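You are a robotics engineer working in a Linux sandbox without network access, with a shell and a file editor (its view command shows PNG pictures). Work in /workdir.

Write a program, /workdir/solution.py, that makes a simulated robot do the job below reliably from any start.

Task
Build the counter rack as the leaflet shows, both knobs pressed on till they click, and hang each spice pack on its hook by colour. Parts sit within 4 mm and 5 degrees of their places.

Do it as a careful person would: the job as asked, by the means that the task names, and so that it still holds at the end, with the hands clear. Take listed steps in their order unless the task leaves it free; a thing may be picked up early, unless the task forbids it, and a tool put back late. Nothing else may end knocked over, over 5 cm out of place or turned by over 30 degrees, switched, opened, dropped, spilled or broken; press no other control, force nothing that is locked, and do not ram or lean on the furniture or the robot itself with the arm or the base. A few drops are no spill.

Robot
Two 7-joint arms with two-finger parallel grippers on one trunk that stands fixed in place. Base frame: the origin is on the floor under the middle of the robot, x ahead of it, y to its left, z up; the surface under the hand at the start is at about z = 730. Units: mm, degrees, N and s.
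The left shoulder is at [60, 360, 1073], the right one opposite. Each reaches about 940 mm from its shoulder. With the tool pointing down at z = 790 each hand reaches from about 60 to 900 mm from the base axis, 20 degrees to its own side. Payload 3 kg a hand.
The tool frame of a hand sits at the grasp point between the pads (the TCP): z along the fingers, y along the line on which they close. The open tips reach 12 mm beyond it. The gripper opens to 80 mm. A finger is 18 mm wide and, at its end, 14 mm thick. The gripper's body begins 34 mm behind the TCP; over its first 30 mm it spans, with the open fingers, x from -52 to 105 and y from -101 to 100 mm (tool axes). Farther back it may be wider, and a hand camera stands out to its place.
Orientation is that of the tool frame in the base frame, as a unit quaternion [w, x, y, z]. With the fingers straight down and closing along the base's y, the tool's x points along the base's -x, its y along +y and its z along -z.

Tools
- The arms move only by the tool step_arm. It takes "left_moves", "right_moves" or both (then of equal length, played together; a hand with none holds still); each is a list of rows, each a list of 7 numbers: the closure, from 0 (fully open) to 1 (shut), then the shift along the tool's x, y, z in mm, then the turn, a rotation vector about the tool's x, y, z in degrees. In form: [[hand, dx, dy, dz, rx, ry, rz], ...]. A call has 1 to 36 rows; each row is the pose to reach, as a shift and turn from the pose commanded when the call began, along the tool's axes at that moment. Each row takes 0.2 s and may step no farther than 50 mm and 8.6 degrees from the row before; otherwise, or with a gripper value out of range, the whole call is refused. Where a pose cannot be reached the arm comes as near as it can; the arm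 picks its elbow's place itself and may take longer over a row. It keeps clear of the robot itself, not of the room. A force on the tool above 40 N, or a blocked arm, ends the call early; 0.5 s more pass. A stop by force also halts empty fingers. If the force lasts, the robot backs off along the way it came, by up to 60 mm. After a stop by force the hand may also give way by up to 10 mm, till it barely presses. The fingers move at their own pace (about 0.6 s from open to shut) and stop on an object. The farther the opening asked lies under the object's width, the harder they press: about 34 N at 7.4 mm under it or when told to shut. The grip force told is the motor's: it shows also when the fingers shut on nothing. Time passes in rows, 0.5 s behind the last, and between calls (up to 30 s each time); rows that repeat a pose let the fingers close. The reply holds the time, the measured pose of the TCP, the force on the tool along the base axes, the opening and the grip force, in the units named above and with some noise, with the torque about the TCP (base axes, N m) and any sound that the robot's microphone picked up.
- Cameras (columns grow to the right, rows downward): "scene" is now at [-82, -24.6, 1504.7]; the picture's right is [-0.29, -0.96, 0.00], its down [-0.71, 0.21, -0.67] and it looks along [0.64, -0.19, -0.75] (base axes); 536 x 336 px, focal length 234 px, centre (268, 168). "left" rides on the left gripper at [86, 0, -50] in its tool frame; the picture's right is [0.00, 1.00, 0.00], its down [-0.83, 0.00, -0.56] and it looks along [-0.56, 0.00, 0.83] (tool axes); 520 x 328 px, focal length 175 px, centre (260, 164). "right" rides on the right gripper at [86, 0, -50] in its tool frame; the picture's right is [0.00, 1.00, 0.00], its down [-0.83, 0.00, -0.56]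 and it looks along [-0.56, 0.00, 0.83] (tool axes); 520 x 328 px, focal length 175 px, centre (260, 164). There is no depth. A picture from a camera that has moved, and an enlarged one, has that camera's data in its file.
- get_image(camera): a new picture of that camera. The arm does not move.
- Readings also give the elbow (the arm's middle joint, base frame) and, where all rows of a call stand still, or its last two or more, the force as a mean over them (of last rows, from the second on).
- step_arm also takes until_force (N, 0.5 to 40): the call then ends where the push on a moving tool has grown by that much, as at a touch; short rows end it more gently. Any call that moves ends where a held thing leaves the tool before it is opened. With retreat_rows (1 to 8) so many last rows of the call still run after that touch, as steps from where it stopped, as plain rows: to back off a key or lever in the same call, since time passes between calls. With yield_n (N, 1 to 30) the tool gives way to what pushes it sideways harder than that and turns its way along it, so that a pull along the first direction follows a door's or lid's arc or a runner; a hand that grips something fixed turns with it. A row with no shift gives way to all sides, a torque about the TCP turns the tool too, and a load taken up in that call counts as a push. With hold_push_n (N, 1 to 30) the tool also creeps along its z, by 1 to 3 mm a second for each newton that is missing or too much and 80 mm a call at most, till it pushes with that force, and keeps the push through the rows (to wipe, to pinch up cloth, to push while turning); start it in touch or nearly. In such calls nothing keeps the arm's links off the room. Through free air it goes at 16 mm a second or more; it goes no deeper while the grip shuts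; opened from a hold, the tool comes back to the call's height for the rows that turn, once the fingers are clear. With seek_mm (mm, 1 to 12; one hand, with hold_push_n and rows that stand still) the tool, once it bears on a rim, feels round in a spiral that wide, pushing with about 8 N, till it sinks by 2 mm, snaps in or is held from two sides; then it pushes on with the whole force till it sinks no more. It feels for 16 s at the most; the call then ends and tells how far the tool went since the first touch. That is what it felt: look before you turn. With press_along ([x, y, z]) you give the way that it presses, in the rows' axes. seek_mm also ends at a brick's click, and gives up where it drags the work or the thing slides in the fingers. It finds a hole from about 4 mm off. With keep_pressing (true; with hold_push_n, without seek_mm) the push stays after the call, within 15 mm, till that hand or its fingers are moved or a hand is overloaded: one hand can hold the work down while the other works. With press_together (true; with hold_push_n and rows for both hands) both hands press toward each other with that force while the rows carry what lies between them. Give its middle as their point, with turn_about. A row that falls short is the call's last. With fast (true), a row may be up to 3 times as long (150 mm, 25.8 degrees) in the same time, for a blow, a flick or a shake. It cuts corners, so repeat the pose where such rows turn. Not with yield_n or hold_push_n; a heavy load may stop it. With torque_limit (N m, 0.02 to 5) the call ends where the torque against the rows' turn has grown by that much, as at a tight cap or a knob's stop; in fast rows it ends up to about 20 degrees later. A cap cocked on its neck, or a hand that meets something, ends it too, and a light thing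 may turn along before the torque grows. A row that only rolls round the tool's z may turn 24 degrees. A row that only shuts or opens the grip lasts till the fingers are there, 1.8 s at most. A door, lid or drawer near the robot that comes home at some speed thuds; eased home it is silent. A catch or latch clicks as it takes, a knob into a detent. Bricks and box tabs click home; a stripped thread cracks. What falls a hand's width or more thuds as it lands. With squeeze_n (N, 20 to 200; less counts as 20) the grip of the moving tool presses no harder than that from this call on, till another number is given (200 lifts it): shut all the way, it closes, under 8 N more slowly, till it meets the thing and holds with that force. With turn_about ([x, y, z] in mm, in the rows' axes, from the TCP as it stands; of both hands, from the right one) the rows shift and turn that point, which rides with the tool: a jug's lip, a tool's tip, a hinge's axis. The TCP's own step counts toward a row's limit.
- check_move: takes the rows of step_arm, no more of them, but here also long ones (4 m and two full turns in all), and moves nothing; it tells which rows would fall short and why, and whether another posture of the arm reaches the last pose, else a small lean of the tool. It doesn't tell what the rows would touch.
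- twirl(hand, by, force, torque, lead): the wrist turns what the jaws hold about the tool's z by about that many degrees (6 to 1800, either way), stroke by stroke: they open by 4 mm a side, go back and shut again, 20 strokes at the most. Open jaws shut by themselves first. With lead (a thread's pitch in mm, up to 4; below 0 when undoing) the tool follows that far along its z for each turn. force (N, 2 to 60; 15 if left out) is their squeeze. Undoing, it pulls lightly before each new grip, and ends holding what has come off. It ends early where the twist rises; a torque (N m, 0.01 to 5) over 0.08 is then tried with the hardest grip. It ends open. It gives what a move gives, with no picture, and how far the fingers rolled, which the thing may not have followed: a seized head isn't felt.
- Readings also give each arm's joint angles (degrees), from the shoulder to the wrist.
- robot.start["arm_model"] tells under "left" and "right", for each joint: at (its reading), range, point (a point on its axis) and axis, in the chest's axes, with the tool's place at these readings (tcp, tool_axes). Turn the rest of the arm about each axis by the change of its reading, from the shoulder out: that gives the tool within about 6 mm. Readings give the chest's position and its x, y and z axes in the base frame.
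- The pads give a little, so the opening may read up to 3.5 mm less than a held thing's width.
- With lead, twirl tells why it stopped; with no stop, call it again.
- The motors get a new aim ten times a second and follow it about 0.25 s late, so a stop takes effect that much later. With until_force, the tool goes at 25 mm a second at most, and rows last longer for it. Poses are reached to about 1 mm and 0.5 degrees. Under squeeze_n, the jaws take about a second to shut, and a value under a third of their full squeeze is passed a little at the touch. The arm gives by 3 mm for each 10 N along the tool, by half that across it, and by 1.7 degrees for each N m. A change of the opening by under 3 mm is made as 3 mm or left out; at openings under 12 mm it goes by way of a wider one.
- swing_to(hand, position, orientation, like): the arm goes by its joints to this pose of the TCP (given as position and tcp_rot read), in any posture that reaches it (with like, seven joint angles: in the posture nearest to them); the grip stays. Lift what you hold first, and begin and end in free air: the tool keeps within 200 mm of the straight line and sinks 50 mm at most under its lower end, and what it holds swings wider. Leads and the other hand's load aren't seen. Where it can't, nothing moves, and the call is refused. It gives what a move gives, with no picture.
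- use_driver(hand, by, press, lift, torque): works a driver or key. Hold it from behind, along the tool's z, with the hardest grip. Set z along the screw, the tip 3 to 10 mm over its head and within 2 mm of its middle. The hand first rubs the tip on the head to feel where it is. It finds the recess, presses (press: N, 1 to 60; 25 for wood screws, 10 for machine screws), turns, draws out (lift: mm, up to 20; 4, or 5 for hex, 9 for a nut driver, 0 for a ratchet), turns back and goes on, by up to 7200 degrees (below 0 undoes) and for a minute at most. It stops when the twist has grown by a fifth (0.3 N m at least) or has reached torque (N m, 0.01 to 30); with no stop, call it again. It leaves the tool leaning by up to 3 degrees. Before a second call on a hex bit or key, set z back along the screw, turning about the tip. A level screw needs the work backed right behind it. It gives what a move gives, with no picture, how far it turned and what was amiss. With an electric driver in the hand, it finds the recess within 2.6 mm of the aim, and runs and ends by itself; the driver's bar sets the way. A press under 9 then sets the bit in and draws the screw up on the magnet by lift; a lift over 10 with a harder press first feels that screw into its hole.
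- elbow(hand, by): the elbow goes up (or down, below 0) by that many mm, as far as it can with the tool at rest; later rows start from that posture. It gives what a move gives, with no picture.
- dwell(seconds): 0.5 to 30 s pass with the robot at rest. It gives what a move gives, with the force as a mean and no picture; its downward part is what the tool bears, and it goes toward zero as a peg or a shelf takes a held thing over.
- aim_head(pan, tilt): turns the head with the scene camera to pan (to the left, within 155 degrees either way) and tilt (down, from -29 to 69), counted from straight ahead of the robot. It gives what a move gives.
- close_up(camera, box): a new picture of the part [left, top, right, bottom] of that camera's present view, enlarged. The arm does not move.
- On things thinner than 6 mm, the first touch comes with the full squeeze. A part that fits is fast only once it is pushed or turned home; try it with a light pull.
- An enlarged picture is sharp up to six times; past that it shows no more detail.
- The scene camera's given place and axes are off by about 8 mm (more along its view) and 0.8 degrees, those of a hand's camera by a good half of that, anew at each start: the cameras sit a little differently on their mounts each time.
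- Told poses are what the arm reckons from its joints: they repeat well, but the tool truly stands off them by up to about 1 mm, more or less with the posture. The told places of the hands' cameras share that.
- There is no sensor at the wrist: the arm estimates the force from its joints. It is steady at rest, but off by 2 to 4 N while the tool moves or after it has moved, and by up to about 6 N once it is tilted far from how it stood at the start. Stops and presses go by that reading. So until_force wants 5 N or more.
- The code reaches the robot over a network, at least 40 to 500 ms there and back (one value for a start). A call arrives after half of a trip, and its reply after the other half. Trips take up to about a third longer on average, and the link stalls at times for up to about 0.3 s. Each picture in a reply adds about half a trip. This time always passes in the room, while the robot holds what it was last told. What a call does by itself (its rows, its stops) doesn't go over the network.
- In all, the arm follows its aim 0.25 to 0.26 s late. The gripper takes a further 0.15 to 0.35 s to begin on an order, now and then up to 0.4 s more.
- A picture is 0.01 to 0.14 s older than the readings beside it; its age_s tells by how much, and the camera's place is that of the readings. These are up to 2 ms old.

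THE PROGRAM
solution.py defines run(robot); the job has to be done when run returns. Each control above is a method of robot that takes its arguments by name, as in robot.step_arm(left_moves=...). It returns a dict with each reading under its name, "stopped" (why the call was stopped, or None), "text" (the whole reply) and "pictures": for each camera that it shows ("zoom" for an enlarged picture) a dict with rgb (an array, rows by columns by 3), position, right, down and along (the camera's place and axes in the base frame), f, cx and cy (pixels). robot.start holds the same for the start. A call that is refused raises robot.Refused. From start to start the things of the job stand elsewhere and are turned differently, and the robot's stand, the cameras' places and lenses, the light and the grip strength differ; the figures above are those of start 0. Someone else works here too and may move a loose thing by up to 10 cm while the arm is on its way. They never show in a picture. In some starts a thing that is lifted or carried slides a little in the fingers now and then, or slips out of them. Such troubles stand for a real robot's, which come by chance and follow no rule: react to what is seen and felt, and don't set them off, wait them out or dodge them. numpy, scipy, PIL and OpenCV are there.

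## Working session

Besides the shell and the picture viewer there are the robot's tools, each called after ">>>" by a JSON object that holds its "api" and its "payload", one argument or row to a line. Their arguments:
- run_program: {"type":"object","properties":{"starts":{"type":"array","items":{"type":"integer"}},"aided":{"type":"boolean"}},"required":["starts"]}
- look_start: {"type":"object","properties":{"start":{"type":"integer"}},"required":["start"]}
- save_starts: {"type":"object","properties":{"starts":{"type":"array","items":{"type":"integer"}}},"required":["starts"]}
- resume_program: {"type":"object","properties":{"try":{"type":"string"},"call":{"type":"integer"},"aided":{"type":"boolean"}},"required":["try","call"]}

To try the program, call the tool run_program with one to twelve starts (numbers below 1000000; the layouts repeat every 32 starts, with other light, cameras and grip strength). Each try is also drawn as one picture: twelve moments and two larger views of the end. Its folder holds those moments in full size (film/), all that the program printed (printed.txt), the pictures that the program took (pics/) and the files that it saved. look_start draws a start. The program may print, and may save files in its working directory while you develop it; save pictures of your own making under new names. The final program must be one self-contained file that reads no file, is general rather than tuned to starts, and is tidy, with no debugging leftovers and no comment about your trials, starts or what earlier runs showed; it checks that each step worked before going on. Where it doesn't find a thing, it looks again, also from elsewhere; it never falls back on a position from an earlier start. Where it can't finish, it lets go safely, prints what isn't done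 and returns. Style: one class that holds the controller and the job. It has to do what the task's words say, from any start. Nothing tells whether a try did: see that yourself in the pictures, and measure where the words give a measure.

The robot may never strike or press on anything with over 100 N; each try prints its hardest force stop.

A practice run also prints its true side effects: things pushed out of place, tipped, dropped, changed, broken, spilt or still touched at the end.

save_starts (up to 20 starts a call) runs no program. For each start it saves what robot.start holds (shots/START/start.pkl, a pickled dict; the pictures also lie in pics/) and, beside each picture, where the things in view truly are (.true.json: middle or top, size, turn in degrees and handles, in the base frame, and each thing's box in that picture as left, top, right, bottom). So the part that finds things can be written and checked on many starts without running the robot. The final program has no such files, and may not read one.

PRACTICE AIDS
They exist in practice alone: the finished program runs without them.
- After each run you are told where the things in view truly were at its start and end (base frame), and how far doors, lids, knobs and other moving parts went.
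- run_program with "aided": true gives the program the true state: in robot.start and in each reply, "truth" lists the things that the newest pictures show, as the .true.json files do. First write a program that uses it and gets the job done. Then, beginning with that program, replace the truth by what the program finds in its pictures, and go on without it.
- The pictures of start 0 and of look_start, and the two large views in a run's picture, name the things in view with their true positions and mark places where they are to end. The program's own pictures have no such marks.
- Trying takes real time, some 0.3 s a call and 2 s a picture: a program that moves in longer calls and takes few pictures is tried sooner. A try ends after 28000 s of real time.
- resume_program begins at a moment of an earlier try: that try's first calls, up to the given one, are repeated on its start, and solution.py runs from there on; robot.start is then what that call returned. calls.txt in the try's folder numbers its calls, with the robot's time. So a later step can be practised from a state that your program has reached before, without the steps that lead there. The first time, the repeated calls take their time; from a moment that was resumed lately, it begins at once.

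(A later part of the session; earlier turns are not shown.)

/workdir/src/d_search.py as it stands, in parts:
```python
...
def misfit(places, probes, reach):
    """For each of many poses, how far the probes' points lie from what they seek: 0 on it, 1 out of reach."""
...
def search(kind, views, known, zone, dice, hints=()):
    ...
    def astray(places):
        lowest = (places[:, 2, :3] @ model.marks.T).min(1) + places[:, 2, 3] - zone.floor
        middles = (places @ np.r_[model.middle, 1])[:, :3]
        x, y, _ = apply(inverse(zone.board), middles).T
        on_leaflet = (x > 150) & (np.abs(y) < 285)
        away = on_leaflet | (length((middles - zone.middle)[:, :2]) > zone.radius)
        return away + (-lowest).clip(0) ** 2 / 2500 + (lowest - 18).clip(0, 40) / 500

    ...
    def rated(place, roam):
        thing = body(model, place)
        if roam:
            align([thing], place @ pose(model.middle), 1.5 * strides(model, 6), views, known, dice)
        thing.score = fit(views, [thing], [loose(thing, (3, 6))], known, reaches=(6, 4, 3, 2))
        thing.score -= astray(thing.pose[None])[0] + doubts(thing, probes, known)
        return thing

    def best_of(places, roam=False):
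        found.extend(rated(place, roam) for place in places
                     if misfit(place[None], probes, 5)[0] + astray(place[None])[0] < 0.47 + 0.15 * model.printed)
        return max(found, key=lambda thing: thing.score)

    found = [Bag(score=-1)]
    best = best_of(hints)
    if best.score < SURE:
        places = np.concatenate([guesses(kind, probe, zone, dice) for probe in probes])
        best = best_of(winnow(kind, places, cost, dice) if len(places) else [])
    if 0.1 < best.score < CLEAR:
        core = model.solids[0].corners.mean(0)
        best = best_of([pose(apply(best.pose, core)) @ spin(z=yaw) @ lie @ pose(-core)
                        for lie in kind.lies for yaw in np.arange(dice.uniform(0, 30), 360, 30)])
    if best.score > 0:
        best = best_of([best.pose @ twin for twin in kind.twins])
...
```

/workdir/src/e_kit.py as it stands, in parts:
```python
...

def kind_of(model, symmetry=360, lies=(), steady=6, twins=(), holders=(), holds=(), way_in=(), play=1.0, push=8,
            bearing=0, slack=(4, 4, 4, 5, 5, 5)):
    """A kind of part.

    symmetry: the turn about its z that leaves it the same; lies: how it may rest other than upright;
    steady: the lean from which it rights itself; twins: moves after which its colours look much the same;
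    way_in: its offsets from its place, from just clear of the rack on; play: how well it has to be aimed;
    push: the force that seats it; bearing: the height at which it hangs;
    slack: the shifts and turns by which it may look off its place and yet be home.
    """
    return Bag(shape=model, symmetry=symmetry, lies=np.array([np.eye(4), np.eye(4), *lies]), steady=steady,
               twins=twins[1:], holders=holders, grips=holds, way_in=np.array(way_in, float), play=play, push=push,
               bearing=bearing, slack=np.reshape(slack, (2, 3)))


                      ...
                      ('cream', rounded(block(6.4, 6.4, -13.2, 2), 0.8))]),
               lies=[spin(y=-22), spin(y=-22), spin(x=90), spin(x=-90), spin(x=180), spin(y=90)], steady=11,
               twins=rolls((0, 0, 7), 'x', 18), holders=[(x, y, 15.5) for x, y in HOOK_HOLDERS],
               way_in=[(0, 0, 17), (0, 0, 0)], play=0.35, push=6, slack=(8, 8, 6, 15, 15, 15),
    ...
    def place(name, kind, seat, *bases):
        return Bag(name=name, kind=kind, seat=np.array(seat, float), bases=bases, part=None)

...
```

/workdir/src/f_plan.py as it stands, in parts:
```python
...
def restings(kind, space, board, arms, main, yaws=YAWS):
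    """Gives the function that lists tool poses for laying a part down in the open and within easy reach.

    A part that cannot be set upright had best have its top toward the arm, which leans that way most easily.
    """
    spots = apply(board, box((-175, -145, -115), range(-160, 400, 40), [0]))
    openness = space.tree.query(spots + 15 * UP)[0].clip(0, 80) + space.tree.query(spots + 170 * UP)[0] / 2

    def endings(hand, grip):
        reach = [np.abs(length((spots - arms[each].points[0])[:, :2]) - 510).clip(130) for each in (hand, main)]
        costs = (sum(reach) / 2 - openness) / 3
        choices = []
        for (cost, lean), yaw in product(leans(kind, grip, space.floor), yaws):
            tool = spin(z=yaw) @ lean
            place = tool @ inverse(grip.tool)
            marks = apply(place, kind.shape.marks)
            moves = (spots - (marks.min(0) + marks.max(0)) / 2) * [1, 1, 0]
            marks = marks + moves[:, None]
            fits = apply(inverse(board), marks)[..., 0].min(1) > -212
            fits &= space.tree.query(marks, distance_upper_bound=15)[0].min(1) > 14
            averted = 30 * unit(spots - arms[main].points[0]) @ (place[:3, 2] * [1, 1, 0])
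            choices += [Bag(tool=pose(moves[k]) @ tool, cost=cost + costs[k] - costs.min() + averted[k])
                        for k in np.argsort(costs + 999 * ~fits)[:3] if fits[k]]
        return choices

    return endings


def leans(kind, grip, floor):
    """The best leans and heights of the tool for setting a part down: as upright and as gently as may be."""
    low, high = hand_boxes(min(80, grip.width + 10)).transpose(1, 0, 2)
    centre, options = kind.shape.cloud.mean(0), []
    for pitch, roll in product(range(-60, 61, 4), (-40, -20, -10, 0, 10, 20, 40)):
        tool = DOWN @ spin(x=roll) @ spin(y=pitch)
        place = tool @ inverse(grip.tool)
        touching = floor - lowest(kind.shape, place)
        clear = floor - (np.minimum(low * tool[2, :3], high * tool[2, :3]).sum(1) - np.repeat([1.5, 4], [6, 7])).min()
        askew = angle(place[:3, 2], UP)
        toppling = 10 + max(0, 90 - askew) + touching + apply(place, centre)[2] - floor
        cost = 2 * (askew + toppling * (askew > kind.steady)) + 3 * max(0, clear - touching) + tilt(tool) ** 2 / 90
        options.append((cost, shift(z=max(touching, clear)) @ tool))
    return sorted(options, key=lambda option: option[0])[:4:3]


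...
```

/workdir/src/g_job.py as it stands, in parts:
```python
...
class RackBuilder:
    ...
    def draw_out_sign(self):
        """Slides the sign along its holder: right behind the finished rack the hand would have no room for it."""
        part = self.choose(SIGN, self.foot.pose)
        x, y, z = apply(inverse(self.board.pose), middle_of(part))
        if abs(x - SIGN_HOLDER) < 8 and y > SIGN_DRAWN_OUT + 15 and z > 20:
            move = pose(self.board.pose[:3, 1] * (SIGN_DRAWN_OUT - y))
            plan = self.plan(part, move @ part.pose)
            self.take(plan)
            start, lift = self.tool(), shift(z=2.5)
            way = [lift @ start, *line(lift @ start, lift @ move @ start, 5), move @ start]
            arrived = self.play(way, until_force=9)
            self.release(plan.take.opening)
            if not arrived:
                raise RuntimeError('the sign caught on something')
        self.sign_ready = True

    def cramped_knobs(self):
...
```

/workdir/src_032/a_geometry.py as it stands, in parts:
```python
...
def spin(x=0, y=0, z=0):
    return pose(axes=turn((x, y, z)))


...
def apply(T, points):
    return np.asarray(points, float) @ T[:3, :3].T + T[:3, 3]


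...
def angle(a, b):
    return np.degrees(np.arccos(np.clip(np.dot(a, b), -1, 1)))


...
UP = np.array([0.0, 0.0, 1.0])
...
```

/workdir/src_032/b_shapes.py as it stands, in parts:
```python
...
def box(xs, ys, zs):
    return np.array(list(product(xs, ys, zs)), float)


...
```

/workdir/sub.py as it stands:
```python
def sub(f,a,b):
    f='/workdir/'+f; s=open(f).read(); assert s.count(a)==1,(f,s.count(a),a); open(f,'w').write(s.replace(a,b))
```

View /tmp/a.png

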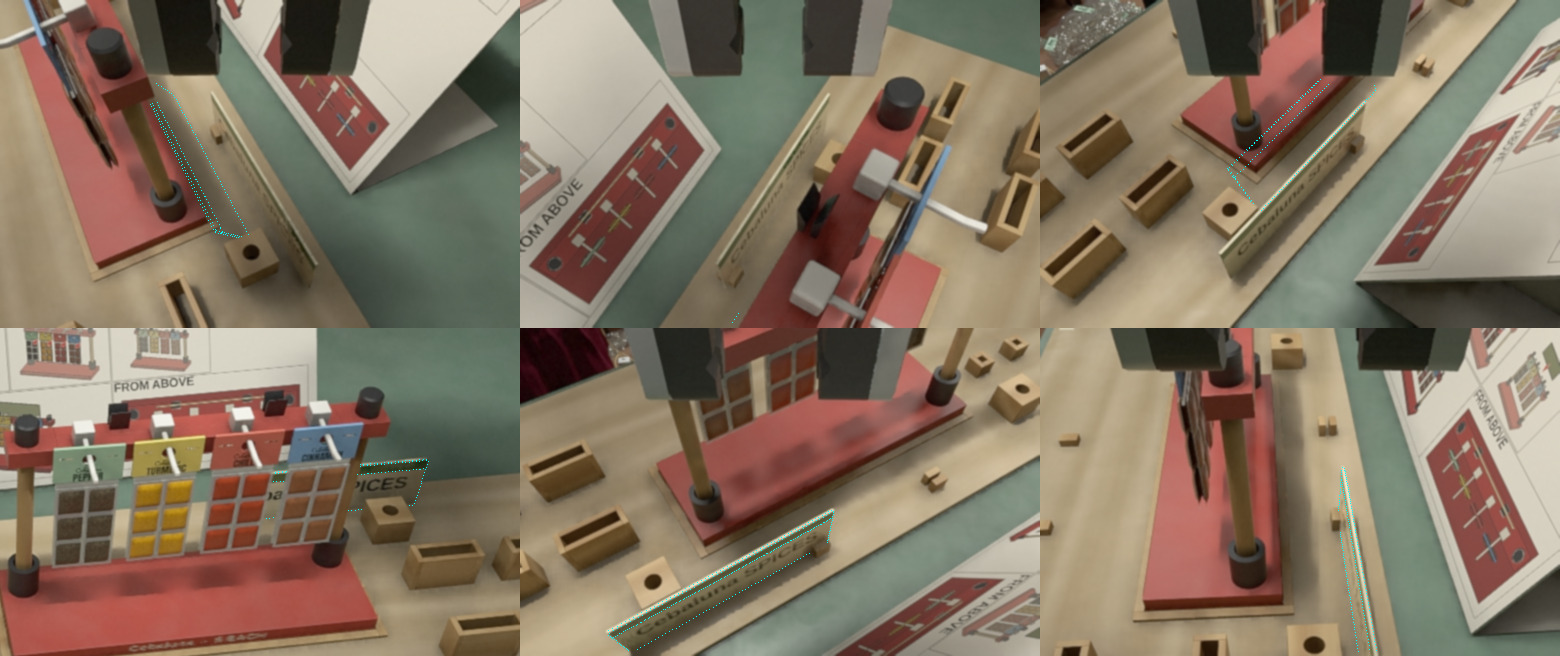

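```bash
cd /workdir && python - <<'EOF'
from sub import sub
sub('src/d_search.py', """    def best_of(places, roam=False):
        found.extend(rated(place, roam) for place in places
                     if misfit(place[None], probes, 5)[0] + astray(place[None])[0] < 0.47 + 0.15 * model.printed)
""", """    def best_of(places, roam=False, fading=0.15):
        found.extend(rated(place, roam) for place in places
                     if misfit(place[None], probes, 5)[0] + astray(place[None])[0] < 0.47 + fading * model.printed)
""")
sub('src/d_search.py', "    best = best_of(hints)\n", "    best = best_of(hints, fading=0.35)\n")
sub('src/g_job.py', "        self.sign_ready = True\n", "        self.sign_ready, part.tries = True, 0\n")
sub('src/e_kit.py', """def kind_of(model, symmetry=360, lies=(), steady=6, twins=(), holders=(), holds=(), way_in=(), play=1.0, push=8,
            bearing=0, slack=(4, 4, 4, 5, 5, 5)):""", """def kind_of(model, symmetry=360, rest=np.eye(4), steady=6, lies=(), twins=(), holders=(), holds=(), way_in=(),
            play=1.0, push=8, bearing=0, slack=(4, 4, 4, 5, 5, 5)):""")
sub('src/e_kit.py', """    symmetry: the turn about its z that leaves it the same; lies: how it may rest other than upright;
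    steady: the lean from which it rights itself; twins: moves after which its colours look much the same;
""", """    symmetry: the turn about its z that leaves it the same; rest: how it is best set down;
    steady: the lean from which it falls back to that; lies: how else it may lie;
    twins: moves after which its colours look much the same; holders: where the board may hold it; holds: its grips;
""")
sub('src/e_kit.py', """    return Bag(shape=model, symmetry=symmetry, lies=np.array([np.eye(4), np.eye(4), *lies]), steady=steady,
""", """    return Bag(shape=model, symmetry=symmetry, up=rest[2, :3], steady=steady, lies=np.array([rest, rest, *lies]),
""")
sub('src/e_kit.py', """               lies=[spin(y=-22), spin(y=-22), spin(x=90), spin(x=-90), spin(x=180), spin(y=90)], steady=11,
""", """               rest=spin(y=-22), steady=11, lies=[np.eye(4), spin(x=90), spin(x=-90), spin(x=180), spin(y=90)],
""")
sub('src/f_plan.py', "askew = angle(place[:3, 2], UP)", "askew = angle(place[:3, :3] @ kind.up, UP)")
sub('src/f_plan.py', "        costs = (sum(reach) / 2 - openness) / 3\n", "        costs = (sum(reach) / 2 - openness) / 3 + edginess\n")
sub('src/f_plan.py', """    spots = apply(board, box((-175, -145, -115), range(-160, 400, 40), [0]))
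""", """    grid = box((-175, -145, -115), range(-160, 400, 40), [0])
    spots, edginess = apply(board, grid), 12 * (grid[:, 0] < -160)
""")
EOF
sed -n '/===== hook 1/,/===== green/p' runs/033_start30/log.txt | grep -v "measure\|locate\|offset\|swing" | cut -c6-190 | head -40; grep -h -B3 -A1 "travel.*time_s\|travel.*stopped\|travel.*row" runs/033_start{30,15,20}/log.txt | cut -c1-260; grep -h -B3 -A12 "slipped" runs/033_start27/log.txt | grep -v "measure\|offset" | cut -c1-200
```

```text
c310 ===== hook 1
c316   search hook 0.72 [-16.1 388.2 13.4][-107.4 -22.8  -0.1]
c316 plan seat 74 4.2s right w 16 [-13.1 397.7  28.2] y73 l[-22.   7.] 34 14 -> [ 18.9  96.3 197.4] y-180 l[-0. -0.] 26 43
c323   grip 15.2 [-0.1, -1.1, 0.3] [ 48.  53.   3.  81. -11.  68. -16.]
c324   lose hook [-56.7 403.3 30.9][-55.2 -6.9 -9.7]
c324     step_arm  stopped in row 9 (right hand): the held thing left the tool; the comma  [0.3, 0.6, -0.8] [-57.5 409.5  47.6] y124 l[-11.   4.]
c324     travel failed [-12.5 398.6  28.6] y73 l[-22.   8.] [ 48.  53.   3.  81. -11.  68. -16.] -> [-110.   398.6   65. ] y-180 l[-0. -0.] at [-57.5 409.5  47.6] y124 l[-11.   4.] [ 39
c324 TROUBLE RuntimeError('the part slipped out of the fingers')
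c327 ===== review
c339 ===== hook 1
c345   search hook 0.76 [-48.9 407.4 13.6][-79.6 -22.9 -5.1]
c345 survey d054 [-70.4 423.1  20. ] missing []
c353   search hook 0.72 [-182.5 192.8  12.3][-134.9 -22.5  -0.2]
c353 plan seat 76 1.4s right w 16 [-175.5  199.8   27.2] y45 l[-16.  16.] 34 16 -> [ 18.9  96.3 197.4] y-180 l[-0. -0.] 26 43
c359   grip 15.2 [0.6, 0.5, 1.7] [ 58.  22. -10. 141.   7.  40.  -4.]
c361   lose hook [-106.7 199.3  51.7][-0.4 -0.4 -0.1]
c361     step_arm  stopped in row 1 (right hand): the held thing left the tool; the comma  [0.0, 0.0, 0.2] [-110.3  199.4   69.2] y180 l[-0. -0.]
c361     travel failed [-109.5  200.1   65.5] y180 l[-0. -0.] [  28.   14.   10.  150.  -10.   16. -132.] -> [ 18.7  96.3 234.4] y-180 l[-0. -0.] at [-110.3  199.4   69.2] y180 l[-0. -0
c361 TROUBLE RuntimeError('the part slipped out of the fingers')
c364 ===== review
c373 ===== hook 1
c378   search hook 0.79 [-114.8 199.7  14. ][ -0.3 -21.4 -2.1]
c378 survey d061 [-130.8  199.5   20. ] missing []
c383   search hook 0.71 [-115.6 199.4  13.4][ -0.2 -22.3 -1.2]
c383 plan seat 94 1.9s right w 16 [-126.2  199.8   27.6] y179 l[-1. -7.] 34 9 -> [ 17.9  96.3 197.1] y-180 l[-0. 15.] 26 54
c388   grip 15.3 [-0.8, -0.7, 1.4] [ 44.  21.  -8. 150. -46.   3. -98.]
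c402     step_arm  stopped in row 18 (right hand): the force on the tool changed by as mu  [0.6, -0.7, 1.3] [ 18.8  97.6 196.2] y180 l[ 0. 15.]
c402   press True 6.0 from [ 0.2  0.1 16.2] to [ 0.5  0.7 -0.2] [0.6, -0.7, 1.3]
c406 ===== hook 4
c413   search hook 0.57 [-48.4 407.4 13.3][-79.7 -23.8 -0.3]
c413 plan seat 68 4.1s right w 16 [-49.9 416.4  25.2] y100 l[-24.  -4.] 34 15 -> [ 18.5 -95.7 194.5] y-180 l[-0. -0.] 26 43
c421   grip 15.3 [-0.6, 0.4, 3.0] [ 54.  49.   2.  89. -20.  62. -32.]
c437     step_arm  stopped in row 19 (right hand): the force on the tool changed by as mu  [-1.6, 0.5, 2.3] [ 19.  -94.6 194.7] y180 l[-1.  0.]
c437   press True 6.0 from [-0.5 -0.6 16.6] to [ 0.4  0.3 -0. ] [-1.6, 0.5, 2.3]
c441 ===== green pack
1328 c205 plan seat 34 11.1s right w 20 [-174.8  361.7   16. ] y123 l[0. 0.] 38 11 -> [  27.5 -140.2  198.9] y85 l[-0. -0.] 30 17
1346 c207   measure d032 0.97 [] 1 free [ 0.5  0.3  0.2 -0.5 -0.6 -1.1] base 
1352 c210   grip 18.9 [-0.7, -0.3, 0.9] [ 78.  32. -16. 131.  24.  19. -79.]
1373 c213     travel [  27.2 -140.1  232.9] y85 l[-0. -0.] [5.  0.6] [ 60. -16. -67. 141. -21.  47. -77.] [ -7.  -5.   0. 141.   0.  45. -93.] time_s: 449.8|left_position: [295.8, 695.7, 1070.0]|left_tcp_rot: [-0.003, -0.46, 0.888, 0.0]|left_wrist_force: [0.5,
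1385 c215   measure d033 0.84 [84, 84, 80] 2 hand [ 0.5 -0.2 -1.2 -0.1  0.   0.2] base [-0.1  0.1 -1.   0.3  0.1 -0.2]
--
1882 c334 plan seat 69 3.9s right w 16 [-83.6 393.1  25.3] y83 l[-22.   3.] 34 15 -> [ 20.2 -95.8 194.3] y-180 l[ 0. -0.] 26 44
1899 c337   measure d053 0.94 [] 1 free [-0.1  1.8 -0.1 -0.6 -0.4  0.4] base 
1905 c341   grip 15.4 [-0.2, 1.7, 1.3] [ 89.  53. -32.  92.  19.  64. -32.]
1930 c344     travel [ 20.  -95.7 231.3] y-180 l[ 0. -0.] [4.2 0.4] [  46.  -19.  -42.  150.  -18.   45. -162.] [   5.  -15.    0.  152.    0.   44. -175.] time_s: 709.4|left_position: [295.4, 695.3, 1070.1]|left_tcp_rot: [-0.001, -0.461, 0.887, 0.0]|left_wris
1934 c346   measure d054 0.88 [88, 87, 87] 2 hand [ 1.6  0.  -0.3 -0.3 -0.3 -0. ] base [-1.4  0.2 -0.2  0.   0.   0.1]
--
 359 c46   search knob 0.40 [-153.2 -132.  -2.3][ 94.3  89. -174.4]
 370 c46   search knob 0.77 [-218.8 211.8  0. ][71.7 0.3 5.9]
 372 c46 survey d003 [-45. 290.  20.] missing []
 401 c48     travel [240.9   1.3 290.7] y-178 l[ 0. -8.] [4.1 0.4] [  -6.   24.   20.   96.  -11.   54. -164.] [  11.   23.   -0.   96.   -2.   54. -170.] time_s: 107.1|left_position: [295.3, 695.4, 1069.7]|left_tcp_rot: [0.0, -0.46, 0.888, 0.001]|left_wrist_f
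 415 c51   search sign 0.84 [107.5 -0.1 -1.6][-0.1 -0.6 0. ]
1334 c208   lose hook [-107.4 259.8  97.5][ 0.4 -0.  0.4]
1334 c208     step_arm  stopped in row 4 (right hand): the held thing left the tool; the comma  [-1.3, 0.2, -0.9] [-110.9  259.7  112. ] y-180 l[ 0. -0.]
1334 c208     travel failed [-110.1  259.    65.4] y-180 l[ 0. -0.] [  12.   29.   24.  127.  -24.   28. -126.] -> [ 19.5  32.  231.5] y-180 l[-0. -0.] at [-110.9  259.7  112. ] y-180 l[ 0. -0.] [   9
1334 c208 TROUBLE RuntimeError('the part slipped out of the fingers')
1340 c211     swing [   3.    1.   36.  122.   -0.   57. -142.] -> [   3.    1.   36.  122.   -1.   57. -141.]
1340 c211 ===== review
1365 c218     swing [ -22.   12.   31.  113.  -10.   49. -161.] -> [   6.   11.    2.  113.   -3.   49. -166.]
1390 c222 ===== hook 2
1423 c228   search hook 0.72 [-119.2 274.4  7.8][ 20.1  0.8 -87.3]
1424 c228 survey d035 [-131.5  259.6   20. ] missing []
1438 c233   search hook 0.80 [-137.6 303.4  13.6][ -6.8 -23.  0.3]
1438 c233 locate d036 hook
```

```bash
cd /workdir && ./mk.sh debug && python -c "import ast;ast.parse(open('solution.py').read());print('ok')" && awk 'length>120' src/*.py | wc -l && wc -l src/*.py && cat mk.sh && ls runs | tail -15
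```

```text
2041 solution.py
ok
0
  160 src/a_geometry.py
   84 src/b_shapes.py
  197 src/c_edges.py
  289 src/d_search.py
  131 src/e_kit.py
  282 src/f_plan.py
  740 src/g_job.py
 1883 total
#!/bin/sh
# mk.sh [debug|final] [extra files]
cd /workdir; m=$1; shift
cat src/*.py > solution.py
[ "$m" = debug ] && cat dev/debug.py "$@" >> solution.py
python -m py_compile solution.py && wc -l solution.py
032_start29
032_start30
032_start31
033_start0
033_start101
033_start106
033_start15
033_start20
033_start23
033_start27
033_start30
033_start68
033_start73
033_start78
033_start96
```

```bash
cd /workdir && cat src/g_job.py | head -520
```

```text
# ---------------------------------------------------------------- the robot at work

class RackBuilder:
    """The controller and the job. A step that goes wrong raises RuntimeError and is begun again."""

    def __init__(self, robot):
        self.robot, self.reply = robot, robot.start
        self.dice = np.random.default_rng(1)
        self.arms = {hand: arm_from(robot.start, hand) for hand in ('right', 'left')}
        self.mounts = {hand: inverse(arm.tool) @ camera_in(robot.start['pictures'][hand])
                       for hand, arm in self.arms.items()}
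        self.tints = {}
        self.hand = self.main = 'right'
        self.opening = 80
        self.held = self.grip = None
        self.clicked = self.sign_ready = self.upright = self.in_doubt = False
        self.foot = body(FOOT.shape, None)
        self.board = body(BOARD, shift(z=740))
        self.places = leaflet(self.foot)
        self.parts = [Bag(kind=place.kind, shape=place.kind.shape, pose=None, last=None, tries=0)
                      for place in self.places]

    # ------------------------------------------------------------ what is where

    def tool(self):
        return tool_in(self.reply, self.hand)

    def joints(self):
        return np.array(self.reply[self.hand + '_joint angles'])

    def width(self):
        return self.reply[self.hand + '_grip_width']

    def floor(self):
        return self.board.pose[2, 3]

    def known(self, *without):
        """The bodies whose poses are known, but for the given ones and the one in the hand."""
        if self.foot.pose is None:
            return []
        return [thing for thing in (self.board, self.foot, *self.parts)
                if thing.pose is not None and not among(thing, (self.held, *without))]

    def space(self, *without):
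        """What the hand and its load have to keep off."""
        points = np.vstack([apply(self.board.pose, OFF_LIMITS)]
                           + [apply(thing.pose, thing.shape.cloud) for thing in self.known(*without)])
        return Bag(points=points, tree=cKDTree(points), floor=self.floor())

    def zone(self, middle, radius, part=None):
        return Bag(middle=np.array(middle, float), radius=radius, part=part, floor=self.floor(), board=self.board.pose)

    def lose(self, part):
        part.last, part.pose = middle_of(part), None

    def open_places(self):
        return [place for place in self.places if place.part is None]

    def seat(self, place, base=None, offset=0):
        """The pose of a part in its place, or by an offset short of it, with the place's base at the given pose."""
        base = place.bases[0].part.pose if base is None else base
        return pose(apply(base, place.seat + offset), self.foot.pose) @ shift(z=-place.kind.bearing)

    # ------------------------------------------------------------ moving

    def order(self, control, **arguments):
        """Makes one call, takes its readings and notices when the held part is gone."""
        self.reply = getattr(self.robot, control)(**arguments)
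        self.clicked |= any(sound in self.reply['text'].partition('heard')[2] for sound in ('snap', 'click'))
        if self.held is not None:
            self.held.pose = self.tool() @ inverse(self.grip.tool)
            if self.width() < 0.8 or 'left the tool' in self.reply['text']:
                self.lose(self.held)
                self.held = None
                raise RuntimeError('the part slipped out of the fingers')

    def play(self, poses, **options):
        """Runs the tool through the poses; False where a force stopped it."""
        start = self.tool()
        for first in range(0, len(poses), 21):
            steps = [inverse(start) @ goal for goal in poses[first:first + 21]]
            rows = np.array([[1 - self.opening / 80, *step[:3, 3], *turn_of(step)] for step in steps])
            self.order('step_arm', **{self.hand + '_moves': rows.tolist()}, **options)
            if self.reply['stopped']:
                return False
            start = start @ steps[-1]
        return True

    def slide(self, goal, pace=40, **options):
        return self.play(line(self.tool(), goal, pace) or [goal], **options)

    def settle(self, goal, within):
        """Goes straight to the goal and takes out what friction in the joints leaves of the way."""
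        for _ in range(4):
            distance, twist = gap(self.tool(), goal)
            if distance < within and twist < 0.35:
                break
            if not self.slide(goal, 15, until_force=15):
                raise RuntimeError('the hand met something')
        if max(gap(self.tool(), goal)) > 3:
            raise RuntimeError('the arm fell short')

    def fingers(self, opening):
        self.opening = opening
        self.play([self.tool()])

    def travel(self, goal, within=15):
        """Goes up, across and down to the goal, no higher than the hand and its load need."""
        arm, start, space = self.arms[self.hand], self.tool(), self.space()
        joints = posture(arm, goal)
        if joints is None:
            raise RuntimeError('a pose is out of reach')
        pace, opening = (45, self.opening) if self.held is None else (32, self.grip.width)

        def clearance(tool):
            gaps = [room(tool, opening, space.points, space.floor)]
            if self.held is not None:
                load = apply(tool @ inverse(self.grip.tool), self.held.shape.cloud[::3])
                gaps += [load[:, 2].min() - space.floor, space.tree.query(load, distance_upper_bound=20)[0].min() - 7]
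            return min(gaps)

        up, over = Bag(tool=start, joints=self.joints()), Bag(tool=goal, joints=joints)
        ways, unseen = [], max(2 * part.shape.radius * (part.pose is None) for part in self.parts)
        least = max(space.floor + 40 + min(unseen, 180), min(start[2, 3], goal[2, 3]))
        for height in np.arange(least, max(least + 1, space.floor + 420), 20):
            for end in (up, over):
                higher = shift(z=max(0, height - end.tool[2, 3])) @ end.tool
                reached = solve(arm, higher, end.joints)
                if reached is not None:
                    end.tool, end.joints = higher, reached
            top = max(up.tool[2, 3], over.tool[2, 3])
            across = [shift(z=min(0, top - tool[2, 3])) @ tool
                      for tool in sweep(arm, unwound(arm, up.joints), over.joints, pace)]
            ways.append((min(clearance(tool) for tool in [up.tool, *across]),
                         line(start, up.tool, pace / 2) + across + line(over.tool, goal, 25)))
            if ways[-1][0] > 11:
                break
        clear, way = max(ways, key=lambda way: way[0])
        if clear < min(0, room(start, opening, space.points, space.floor) - 3):
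            raise RuntimeError('there is no free way for the hand')
        if not self.play(way):
            self.in_doubt = True
            raise RuntimeError('the hand met something')
        if np.abs(self.joints() - joints).max() > (30 if self.held is None else 75):
            if min(clearance(tool) for tool in sweep(arm, self.joints(), joints, 20)) > 12:
                self.swing(goal, joints)
        if max(gap(self.tool(), goal)) > within:
            raise RuntimeError('the arm fell short')

    def swing(self, goal, joints):
        """Goes to the goal by the joints, if the robot can, and so into the given posture."""
        x, y, z, w = Rotation.from_matrix(goal[:3, :3]).as_quat().tolist()
        with suppress(self.robot.Refused):
            self.order('swing_to', hand=self.hand, position=goal[:3, 3].tolist(), orientation=[w, x, y, z],
                       like=joints.tolist())

    def rise(self, height):
        self.slide(shift(z=max(0, self.floor() + height - self.tool()[2, 3])) @ self.tool(), 30)

    def drawn_in(self, outward):
        """A tool pose high up and close to the arm's base, so many degrees round to its own side."""
        x, y, _ = self.arms[self.hand].points[0]
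        return shift(x, y, self.floor() + 330) @ spin(z=outward * np.sign(y)) @ shift(x=410) @ DOWN

    def park(self):
        """Takes the hand out to its own side, out of the other's way and of the head's view."""
        aside = self.drawn_in(55)
        if self.foot.pose is None:
            self.rise(310)
            self.slide(shift(x=min(0, 470 - self.tool()[0, 3])) @ self.tool())
            self.swing(aside, posture(self.arms[self.hand], aside))
        elif gap(self.tool(), aside)[0] > 100:
            for stop in [aside] if self.hand == self.main else [self.drawn_in(-40), aside]:
                self.travel(stop)
        if gap(self.tool(), aside)[0] > 100:
            raise RuntimeError('the arm did not get out of the way')

    def use(self, hand):
        if hand != self.hand:
            self.fingers(80)
            self.park()
            self.hand = hand
            if hand != self.main:
                self.travel(self.drawn_in(-40))
        if hand not in self.tints:
            self.adopt(hand, self.look(self.zone(middle_of(self.foot), 170), 4, head=False))

    # ------------------------------------------------------------ looking

    def cover(self, camera):
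        """The bodies of the robot that may hide things from this camera."""
        boxes = [box(*corners.T) for corners in hand_boxes(self.width())]
        if camera != 'scene':
            return [screen(boxes[:8], self.tool())]
        links = [link for hand, arm in self.arms.items() for link in links_of(arm, self.reply[hand + '_joint angles'])]
        return [screen(boxes, self.tool()), screen(links, np.eye(4))]

    def head_sees(self, points, share):
        return hidden(points, self.mounts['scene'][:3, 3], hulls_of(self.cover('scene'))).mean() < 1 - share

    def shoot(self, camera, points, most=6):
        """A view from this camera, enlarged as far as still shows the points."""
        if camera == 'scene':
            where = self.mounts[camera], self.cover(camera), (1.2, 0.03)
        else:
            where = self.tool() @ self.mounts[camera], self.cover(camera), (0.7, 0.06)
        whole = view_of(self.robot.start['pictures'][camera], *where)
        pixels = project(whole, points)[0].clip(0, whole.size)
        half = whole.size / 2 / np.clip((whole.size / (np.ptp(pixels, axis=0) + 1)).min(), 1, most)
        middle = np.clip((pixels.min(0) + pixels.max(0)) / 2, half, whole.size - half)
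        reply = self.robot.close_up(camera=camera, box=np.r_[middle - half, middle + half].round(2).tolist())
        view = view_of(reply['pictures']['zoom'], *where)
        view.camera, view.paints = camera, paints_in(view, self.tints.get(camera, USUAL_TINT))
        return view

    def look(self, zone, count=3, head=True):
        """So many views of a zone, from sides as unlike as may be; one is the head's if the arm lets it see."""
        arm, hulls, space, views = self.arms[self.hand], hulls_of(self.known(zone.part)), self.space(), []
        rim = np.vstack([ring(zone.radius, 0), ring(zone.radius * 0.7, min(zone.radius, 120))]) + zone.middle
        rim = np.vstack([rim, zone.middle - UP * min(zone.radius, zone.middle[2] - zone.floor)])
        height = max(165, zone.floor + 350 - zone.middle[2])
        stations = [station(self.mounts[self.hand], zone.middle, yaw + self.dice.uniform(0, 30), pitch, height)
                    for yaw, pitch in product(range(0, 360, 30), (8, -6, -20))]
        stations = [Bag(tool=tool, joints=posture(arm, tool, 10), eye=(tool @ self.mounts[self.hand])[:3, 3])
                    for tool in stations if room(tool, 80, space.points, space.floor) > 15]
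        stations = [stand for stand in stations if stand.joints is not None]

        def merit(stand):
            way = unit(stand.eye - zone.middle)
            apart = min([42] + [angle(way, unit(view.pose[:3, 3] - zone.middle)) for view in views])
            wanted = zone.middle if zone.part else zone.middle + zone.radius * way
            blocked = hidden(wanted + ring(12, 0), stand.eye, hulls).mean()
            journey = np.abs(stand.joints - self.joints()).max()
            return apart - 0.3 * angle(way, UP) - 60 * blocked - 0.05 * journey

        while stations and len(views) < count:
            if head and self.head_sees((rim + zone.middle) / 2, 0.8):
                views.append(self.shoot('scene', rim))
                head = False
            else:
                stations.sort(key=merit)
                self.travel(stations.pop().tool, within=np.inf)
                views.append(self.shoot(self.hand, rim))
        return views

    def find_foot(self):
        """Finds the foot roughly with the head, which looks round if need be."""
        picture = self.robot.start['pictures']['scene']
        for pan in (0, -35, 35, -15, 15, None):
            self.mounts['scene'] = camera_in(picture)
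            view = self.shoot('scene', box((200, 900), (-700, 700), [self.floor()]), most=1)
            for spot in red_patches(view, self.floor()):
                close, level = self.shoot('scene', ring(230, 0) + spot), np.array([1, 1, 0.1, 0, 0, 1])
                probes = [colour_probe(FOOT.shape, close, [])]
                places = pose(spot) @ nudges(self.dice.uniform(-90, 90, (8000, 6)) * level)
                place = winnow(FOOT, places, lambda tried, reach: misfit(tried, probes, 2 * reach), self.dice, level)[0]
                found = body(FOOT.shape, place)
                if fit([close], [found], [freedom([found], (20, 20, 20, 0.5, 0.5, 5))]) > 0.6:
                    eye, way = close.pose[:3, 3], found.pose[:3, 3] - close.pose[:3, 3]
                    place = pose(eye + way * (self.floor() - eye[2]) / way[2], spin(z=bearing(found.pose[:3, 0])))
                    self.foot.pose = self.board.pose = place
                    return
            if pan is not None:
                self.order('aim_head', pan=pan, tilt=48)
                picture = self.robot.get_image(camera='scene')['pictures']['scene']
        raise RuntimeError('the foot is not to be seen')

    def measure_foot(self):
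        """Measures the foot from all round and by a touch, and with it where the hand's camera really sits."""
        arm, space, views = self.arms[self.hand], self.space(), []
        side = -np.sign(arm.points[0, 1])
        for yaw, pitch, y in ((0, 0, -230), (-85, 15, -120), (-65, -14, 120), (0, 32, 120), (0, 0, 230),
                              (90, 28, 120), (150, 25, 0), (80, -14, -150)):
            spot = apply(self.foot.pose, (0, side * y, 20))
            tool = station(self.mounts[self.hand], spot, bearing(spot - arm.points[0]) + side * yaw, pitch, 310)
            if posture(arm, tool, 7) is not None and room(tool, 80, space.points, space.floor) > 20:
                self.travel(tool)
                views.append(self.shoot(self.hand, apply(self.foot.pose, block(190, 400, 0, 50))))
        align([self.foot], self.foot.pose, (12, 12, 4, 0.01, 0.01, 1.5), views, [], self.dice, coarse=4)
        self.calibrate(self.hand, views, [self.foot], freedom([self.foot], (20, 20, 20, 0.02, 0.02, 3)))
        self.board.pose = self.foot.pose
        self.foot.pose = shift(z=self.feel_foot()) @ self.foot.pose
        self.calibrate(self.hand, views, [self.foot], freedom([self.foot], (5, 5, 0.1, 0.02, 0.02, 1)))
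        self.board.pose = self.foot.pose

    def feel_foot(self):
        """Touches the foot lightly; gives how much higher it is than it looked."""
        touching = self.foot.pose @ shift(z=16 + 12) @ DOWN
        self.opening = 30
        self.travel(shift(z=14) @ touching)
        missed = self.slide(shift(z=-16) @ touching, 1, until_force=7)
        higher = self.tool()[2, 3] - touching[2, 3]
        self.rise(100)
        return 0 if missed or abs(higher) > 11 else higher

    def calibrate(self, camera, views, things, *freedoms):
        """Corrects a camera's mount, and its views, so that the things appear where they are."""
        mount = freedom(views, (6, 0.6))
        if fit(views, things, [mount, *freedoms], self.known(self.board, *things), (12, 12, 8, 8, 5, 4, 3, 2)) < 0.65:
            raise RuntimeError(f'the {camera} camera does not show the foot where it should be')
        self.remount(camera, views, mount.moved)
        self.tints[camera] = np.median([board_tint(view, self.foot.pose) for view in views], axis=0)

    def remount(self, camera, views, change):
        self.mounts[camera] = self.mounts[camera] @ change
        for view in views:
            view.pose = view.pose @ change

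    def adopt(self, camera, views):
        """Calibrates a further camera on the foot and the board, once these are known."""
        ghost, eye = body(FOOT.shape, self.foot.pose), views[0].pose
        align([ghost], eye, (4, 4, 10, 0.7, 0.7, 0.7), views[:1], self.known(self.foot), self.dice, coarse=4)
        self.remount(camera, views, inverse(eye) @ self.foot.pose @ inverse(ghost.pose) @ eye)
        self.calibrate(camera, views, [self.foot, self.board])

    def survey(self, zones, wanted):
        """Looks zones over: forgets the loose parts that have left their places in them and finds missing ones.

        A faint find of the wanted kind gets a closer look.
        """
        looks = [(zone, self.look(zone)) for zone in zones]
        for (zone, views), part in product(looks, self.loose_parts()):
            if views and part.pose is not None and length((middle_of(part) - zone.middle)[:2]) < zone.radius - 30:
                ghost = body(part.shape, part.pose)
                if fit(views, [ghost], [loose(ghost, (1, 1))], self.known(part), reaches=(3, 2)) < 0.4:
                    self.lose(part)
        absent = []
        for part in sorted(self.parts, key=lambda part: -len(part.shape.cloud)):
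            if part.pose is None and not among(part.kind, absent):
                found = self.best_find(part, looks)
                if found.score > CLEAR:
                    part.pose, part.last = found.pose, None
                elif not (found.score > FAINT and part.kind is wanted and self.locate(part, found.pose)):
                    absent.append(part.kind)

    def best_find(self, part, looks, *hints):
        """Searches the views of zones for a part; the hints, its holders and the way to its seat are tried first."""
        kind = part.kind
        ready = [place for place in self.open_places() if place.kind is kind and place.bases[0].part][:1]
        hints = [*hints, *(self.board.pose @ shift(*holder) for holder in kind.holders),
                 *(self.seat(place, offset=share * kind.way_in[0]) for place in ready for share in (0, 0.25, 0.5))]
        finds = [search(kind, views, self.known(part), zone, self.dice, hints) for zone, views in looks if views]
        return max(finds, key=lambda found: found.score, default=Bag(score=-1))

    def loose_parts(self):
        return [part for part in self.parts if not among(part, [place.part for place in self.places])]

    def at_hand(self, kind):
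        return [part for part in self.loose_parts() if part.kind is kind and part.pose is not None]

    def seek(self, kind):
        """The loose parts of a kind. Lost parts are sought where they were last, then all over the board."""
        def around(x, y, radius):
            return self.zone(apply(self.board.pose, (x, y, 20)), radius)

        for part in self.parts:
            if part.pose is None and part.last is not None:
                x, y, _ = apply(inverse(self.board.pose), part.last)
                self.survey([around(x, y, 130 + part.shape.radius / 2)], part.kind)
                part.last = None
        if not self.at_hand(kind):
            self.survey([around(-45, y, 230) for y in (-270, 0, 290)], kind)
        for y, x in [*product((200, 400, 0, -200, -400), (-160, 50)), (400, 240), (-400, 240)]:
            if not self.at_hand(kind):
                self.survey([around(x, y, 160)], kind)
        return self.at_hand(kind)

    def locate(self, part, hint):
        """Takes a close look from three sides at where a part should be, every other time without the head."""
        zone = self.zone(apply(hint, part.shape.middle), part.shape.radius + 25, part)
        found = self.best_find(part, [(zone, self.look(zone, head=part.tries % 2))], hint)
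        if found.score > LIKELY:
            part.pose, part.last = found.pose, None
        return found.score > LIKELY

    def measure(self, part, place=None, views=None):
        """Fits a part, and what carries the place, to the views, or as the hand and the head see them now.

        Gives the share of the part's outline that was found, and the pose of the place's base.
        """
        bases = [base.part for base in place.bases] if place else []
        mouth = apply(bases[0].pose, place.seat) if place else middle_of(part)
        if not views:
            points = np.vstack([apply(part.pose, part.shape.marks), mouth])
            views = [self.shoot(self.hand, rounded(points, 12), 2.6)]
            views[0].doubt = 0.01, 0.01
            if self.head_sees(points, 0.2):
                views.append(self.shoot('scene', rounded(points, 45)))

        def fitted(start, frame, doubt):
            others = self.known(part, *bases)
            return refit(body(part.shape, start), frame, doubt, bases, pose(mouth), views, others, self.dice)

        if part is self.held:
            doubt = (3, 0.7, 3, 0.6, 6, 0.6) if len(views) > 1 else (1.5, 0.35, 1.5, 0.3, 1, 0.3)
            best = self.fit_in_hand(fitted, doubt)
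        else:
            doubt = 1.5, 1.5, 1.5 if place else 0.15, *[min(2.5, 100 / part.shape.radius)] * 3
            best = fitted(part.pose, pose(middle_of(part)), doubt)
        part.pose = best.pose
        return best.share, best.base

    def fit_in_hand(self, fitted, doubt):
        """The best fit of the held part: as it was gripped, as it was last seen, or slid down from there."""
        part, tool = self.held, self.tool()
        caught_anew = abs(self.width() - self.grip.width) > 3
        slides = np.outer((18, 24, 30, 36) if caught_anew else (0, 7, 14), tool[:3, 1] * tool[2, 1] - UP)
        starts = [tool @ inverse(self.grip.first)] + [pose(slide) @ part.pose for slide in slides]

        def merit(found):
            inside = inverse(tool) @ found.pose
            moved = 2 * max(gap(inverse(inside), self.grip.first)) + max(gap(inverse(inside), self.grip.tool))
            return found.share - moved / 900 + pinched(part.shape, inside, self.width())

        best = max((fitted(start, tool @ shift(z=4), doubt) for start in starts), key=merit)
        if caught_anew:
            self.grip.first, self.grip.width = inverse(best.pose) @ tool, self.width()
        return best

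    def offset(self, place, views=None):
        """Measures how far the place's part is from its seat, in shares of its slack; infinite if it is not seen."""
        part, before = place.part, place.part.pose
        share, base = self.measure(part, place, views)
        if share < 0.45:
            part.pose = before
            return np.inf
        part.pose = self.seat(place) @ inverse(self.seat(place, base)) @ part.pose
        return misplacement(part, self.seat(place))

    # ------------------------------------------------------------ handling a part

    def plan(self, part, seat=None, holds=None):
        """The cheapest way to take a part into a seat or, with no seat, to lay it down for a better grip.

        After several tries some choices are left out at random, so that a plan that fails isn't repeated.
        """
        def some(choices):
            return [choice for choice in choices if part.tries < 4 or self.dice.random() < 0.6]

        space = self.space(part)
        if seat is None:
            endings = restings(part.kind, space, self.board.pose, self.arms, self.main, some(YAWS))
        else:
            endings = seatings(part, seat, self.mounts)
        space = Bag(points=space.points, floor=min(space.floor, lowest(part.shape, part.pose) + 1))
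        return handling(part, holds or some(part.kind.grips), self.arms, self.main, space, endings)

    def take(self, plan):
        """Goes to the part and grips it. A hand that has to reach in under something comes out the same way."""
        if plan.cost == np.inf:
            raise RuntimeError('the hand cannot get at the part')
        back = shift(z=-standoff(plan.part.kind, plan.grip.tool))
        entry, near = plan.take.entry, plan.take.tool @ back
        self.use(plan.hand)
        self.opening = plan.take.opening
        self.travel(entry)
        self.play(line(entry, near, 8), until_force=8)
        try:
            self.grasp(plan, back)
        finally:
            if gap(entry, near)[0] > 1:
                self.play(line(self.tool(), near, 8) + line(near, entry, 8), until_force=12)

    def grasp(self, plan, back):
        """Checks from close by that the part is still there, and closes the fingers on it."""
        part, on_part = plan.part, inverse(plan.part.pose) @ plan.take.tool
        if self.measure(part)[0] < LIKELY:
            self.lose(part)
            raise RuntimeError('the part is no longer where it was seen')
        tool = part.pose @ on_part
        self.settle(tool @ back, 1.2)
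        self.slide(tool, 5, until_force=8)
        if gap(self.tool(), tool)[0] > 4:
            raise RuntimeError('the fingers met something on the way to the part')
        self.fingers(0)
        if not max(0.8, plan.grip.width - 4) < self.width() < plan.grip.width + 1.5:
            self.fingers(plan.take.opening)
            raise RuntimeError('the fingers did not close on the part as planned')
        self.held, self.grip = part, Bag(tool=plan.grip.tool, first=plan.grip.tool, width=self.width())

    def carry(self, goal):
        """Takes the held part to the rack. A small one, which would bounce far, is turned low down and in front."""
        kind, (_, y, z) = self.held.kind, apply(inverse(self.board.pose), self.tool()[:3, 3])
        low = pose(apply(self.board.pose, (-110, y, 65)), goal)
        if kind.shape.radius < 50 and z < 65:
            if access(self.arms[self.hand], kind, low, self.grip, self.space(), spares=[0])[0] < 40:
                self.travel(low)
        self.travel(goal)

    def release(self, opening):
        part, self.held = self.held, None
        self.fingers(opening)
        self.slide(self.tool() @ shift(z=-standoff(part.kind, self.grip.tool)), 12)

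    def lay_down(self, give):
        self.travel(shift(z=25) @ give.tool)
        self.slide(give.tool, 3, until_force=6)
        self.release(give.opening)

    def aim(self, place):
        """Measures how the held part sits in the fingers and where its place is; gives the tool's way in, if any."""
        part = self.held
        share, base = self.measure(part, place)
        if share < 0.45:
            return []
        self.grip.tool = inverse(part.pose) @ self.tool()
        return [nearest(part.kind, self.seat(place, base, offset), part.pose) @ self.grip.tool
                for offset in part.kind.way_in]

    def line_up(self, place, aside):
        """Brings the held part to the start of its way in, shifted aside, and gives that way."""
        way = []
        for _ in range(4):
            way = [aside @ step for step in self.aim(place)]
            close = way and max(gap(self.tool(), way[0])) < 3 + length(aside[:3, 3])
            self.settle(way[0] if way else shift(-8, 0, 8) @ self.tool(), place.kind.play)
            if close:
                break
        if not way:
            raise RuntimeError('the part is not seen clearly in the fingers')
```

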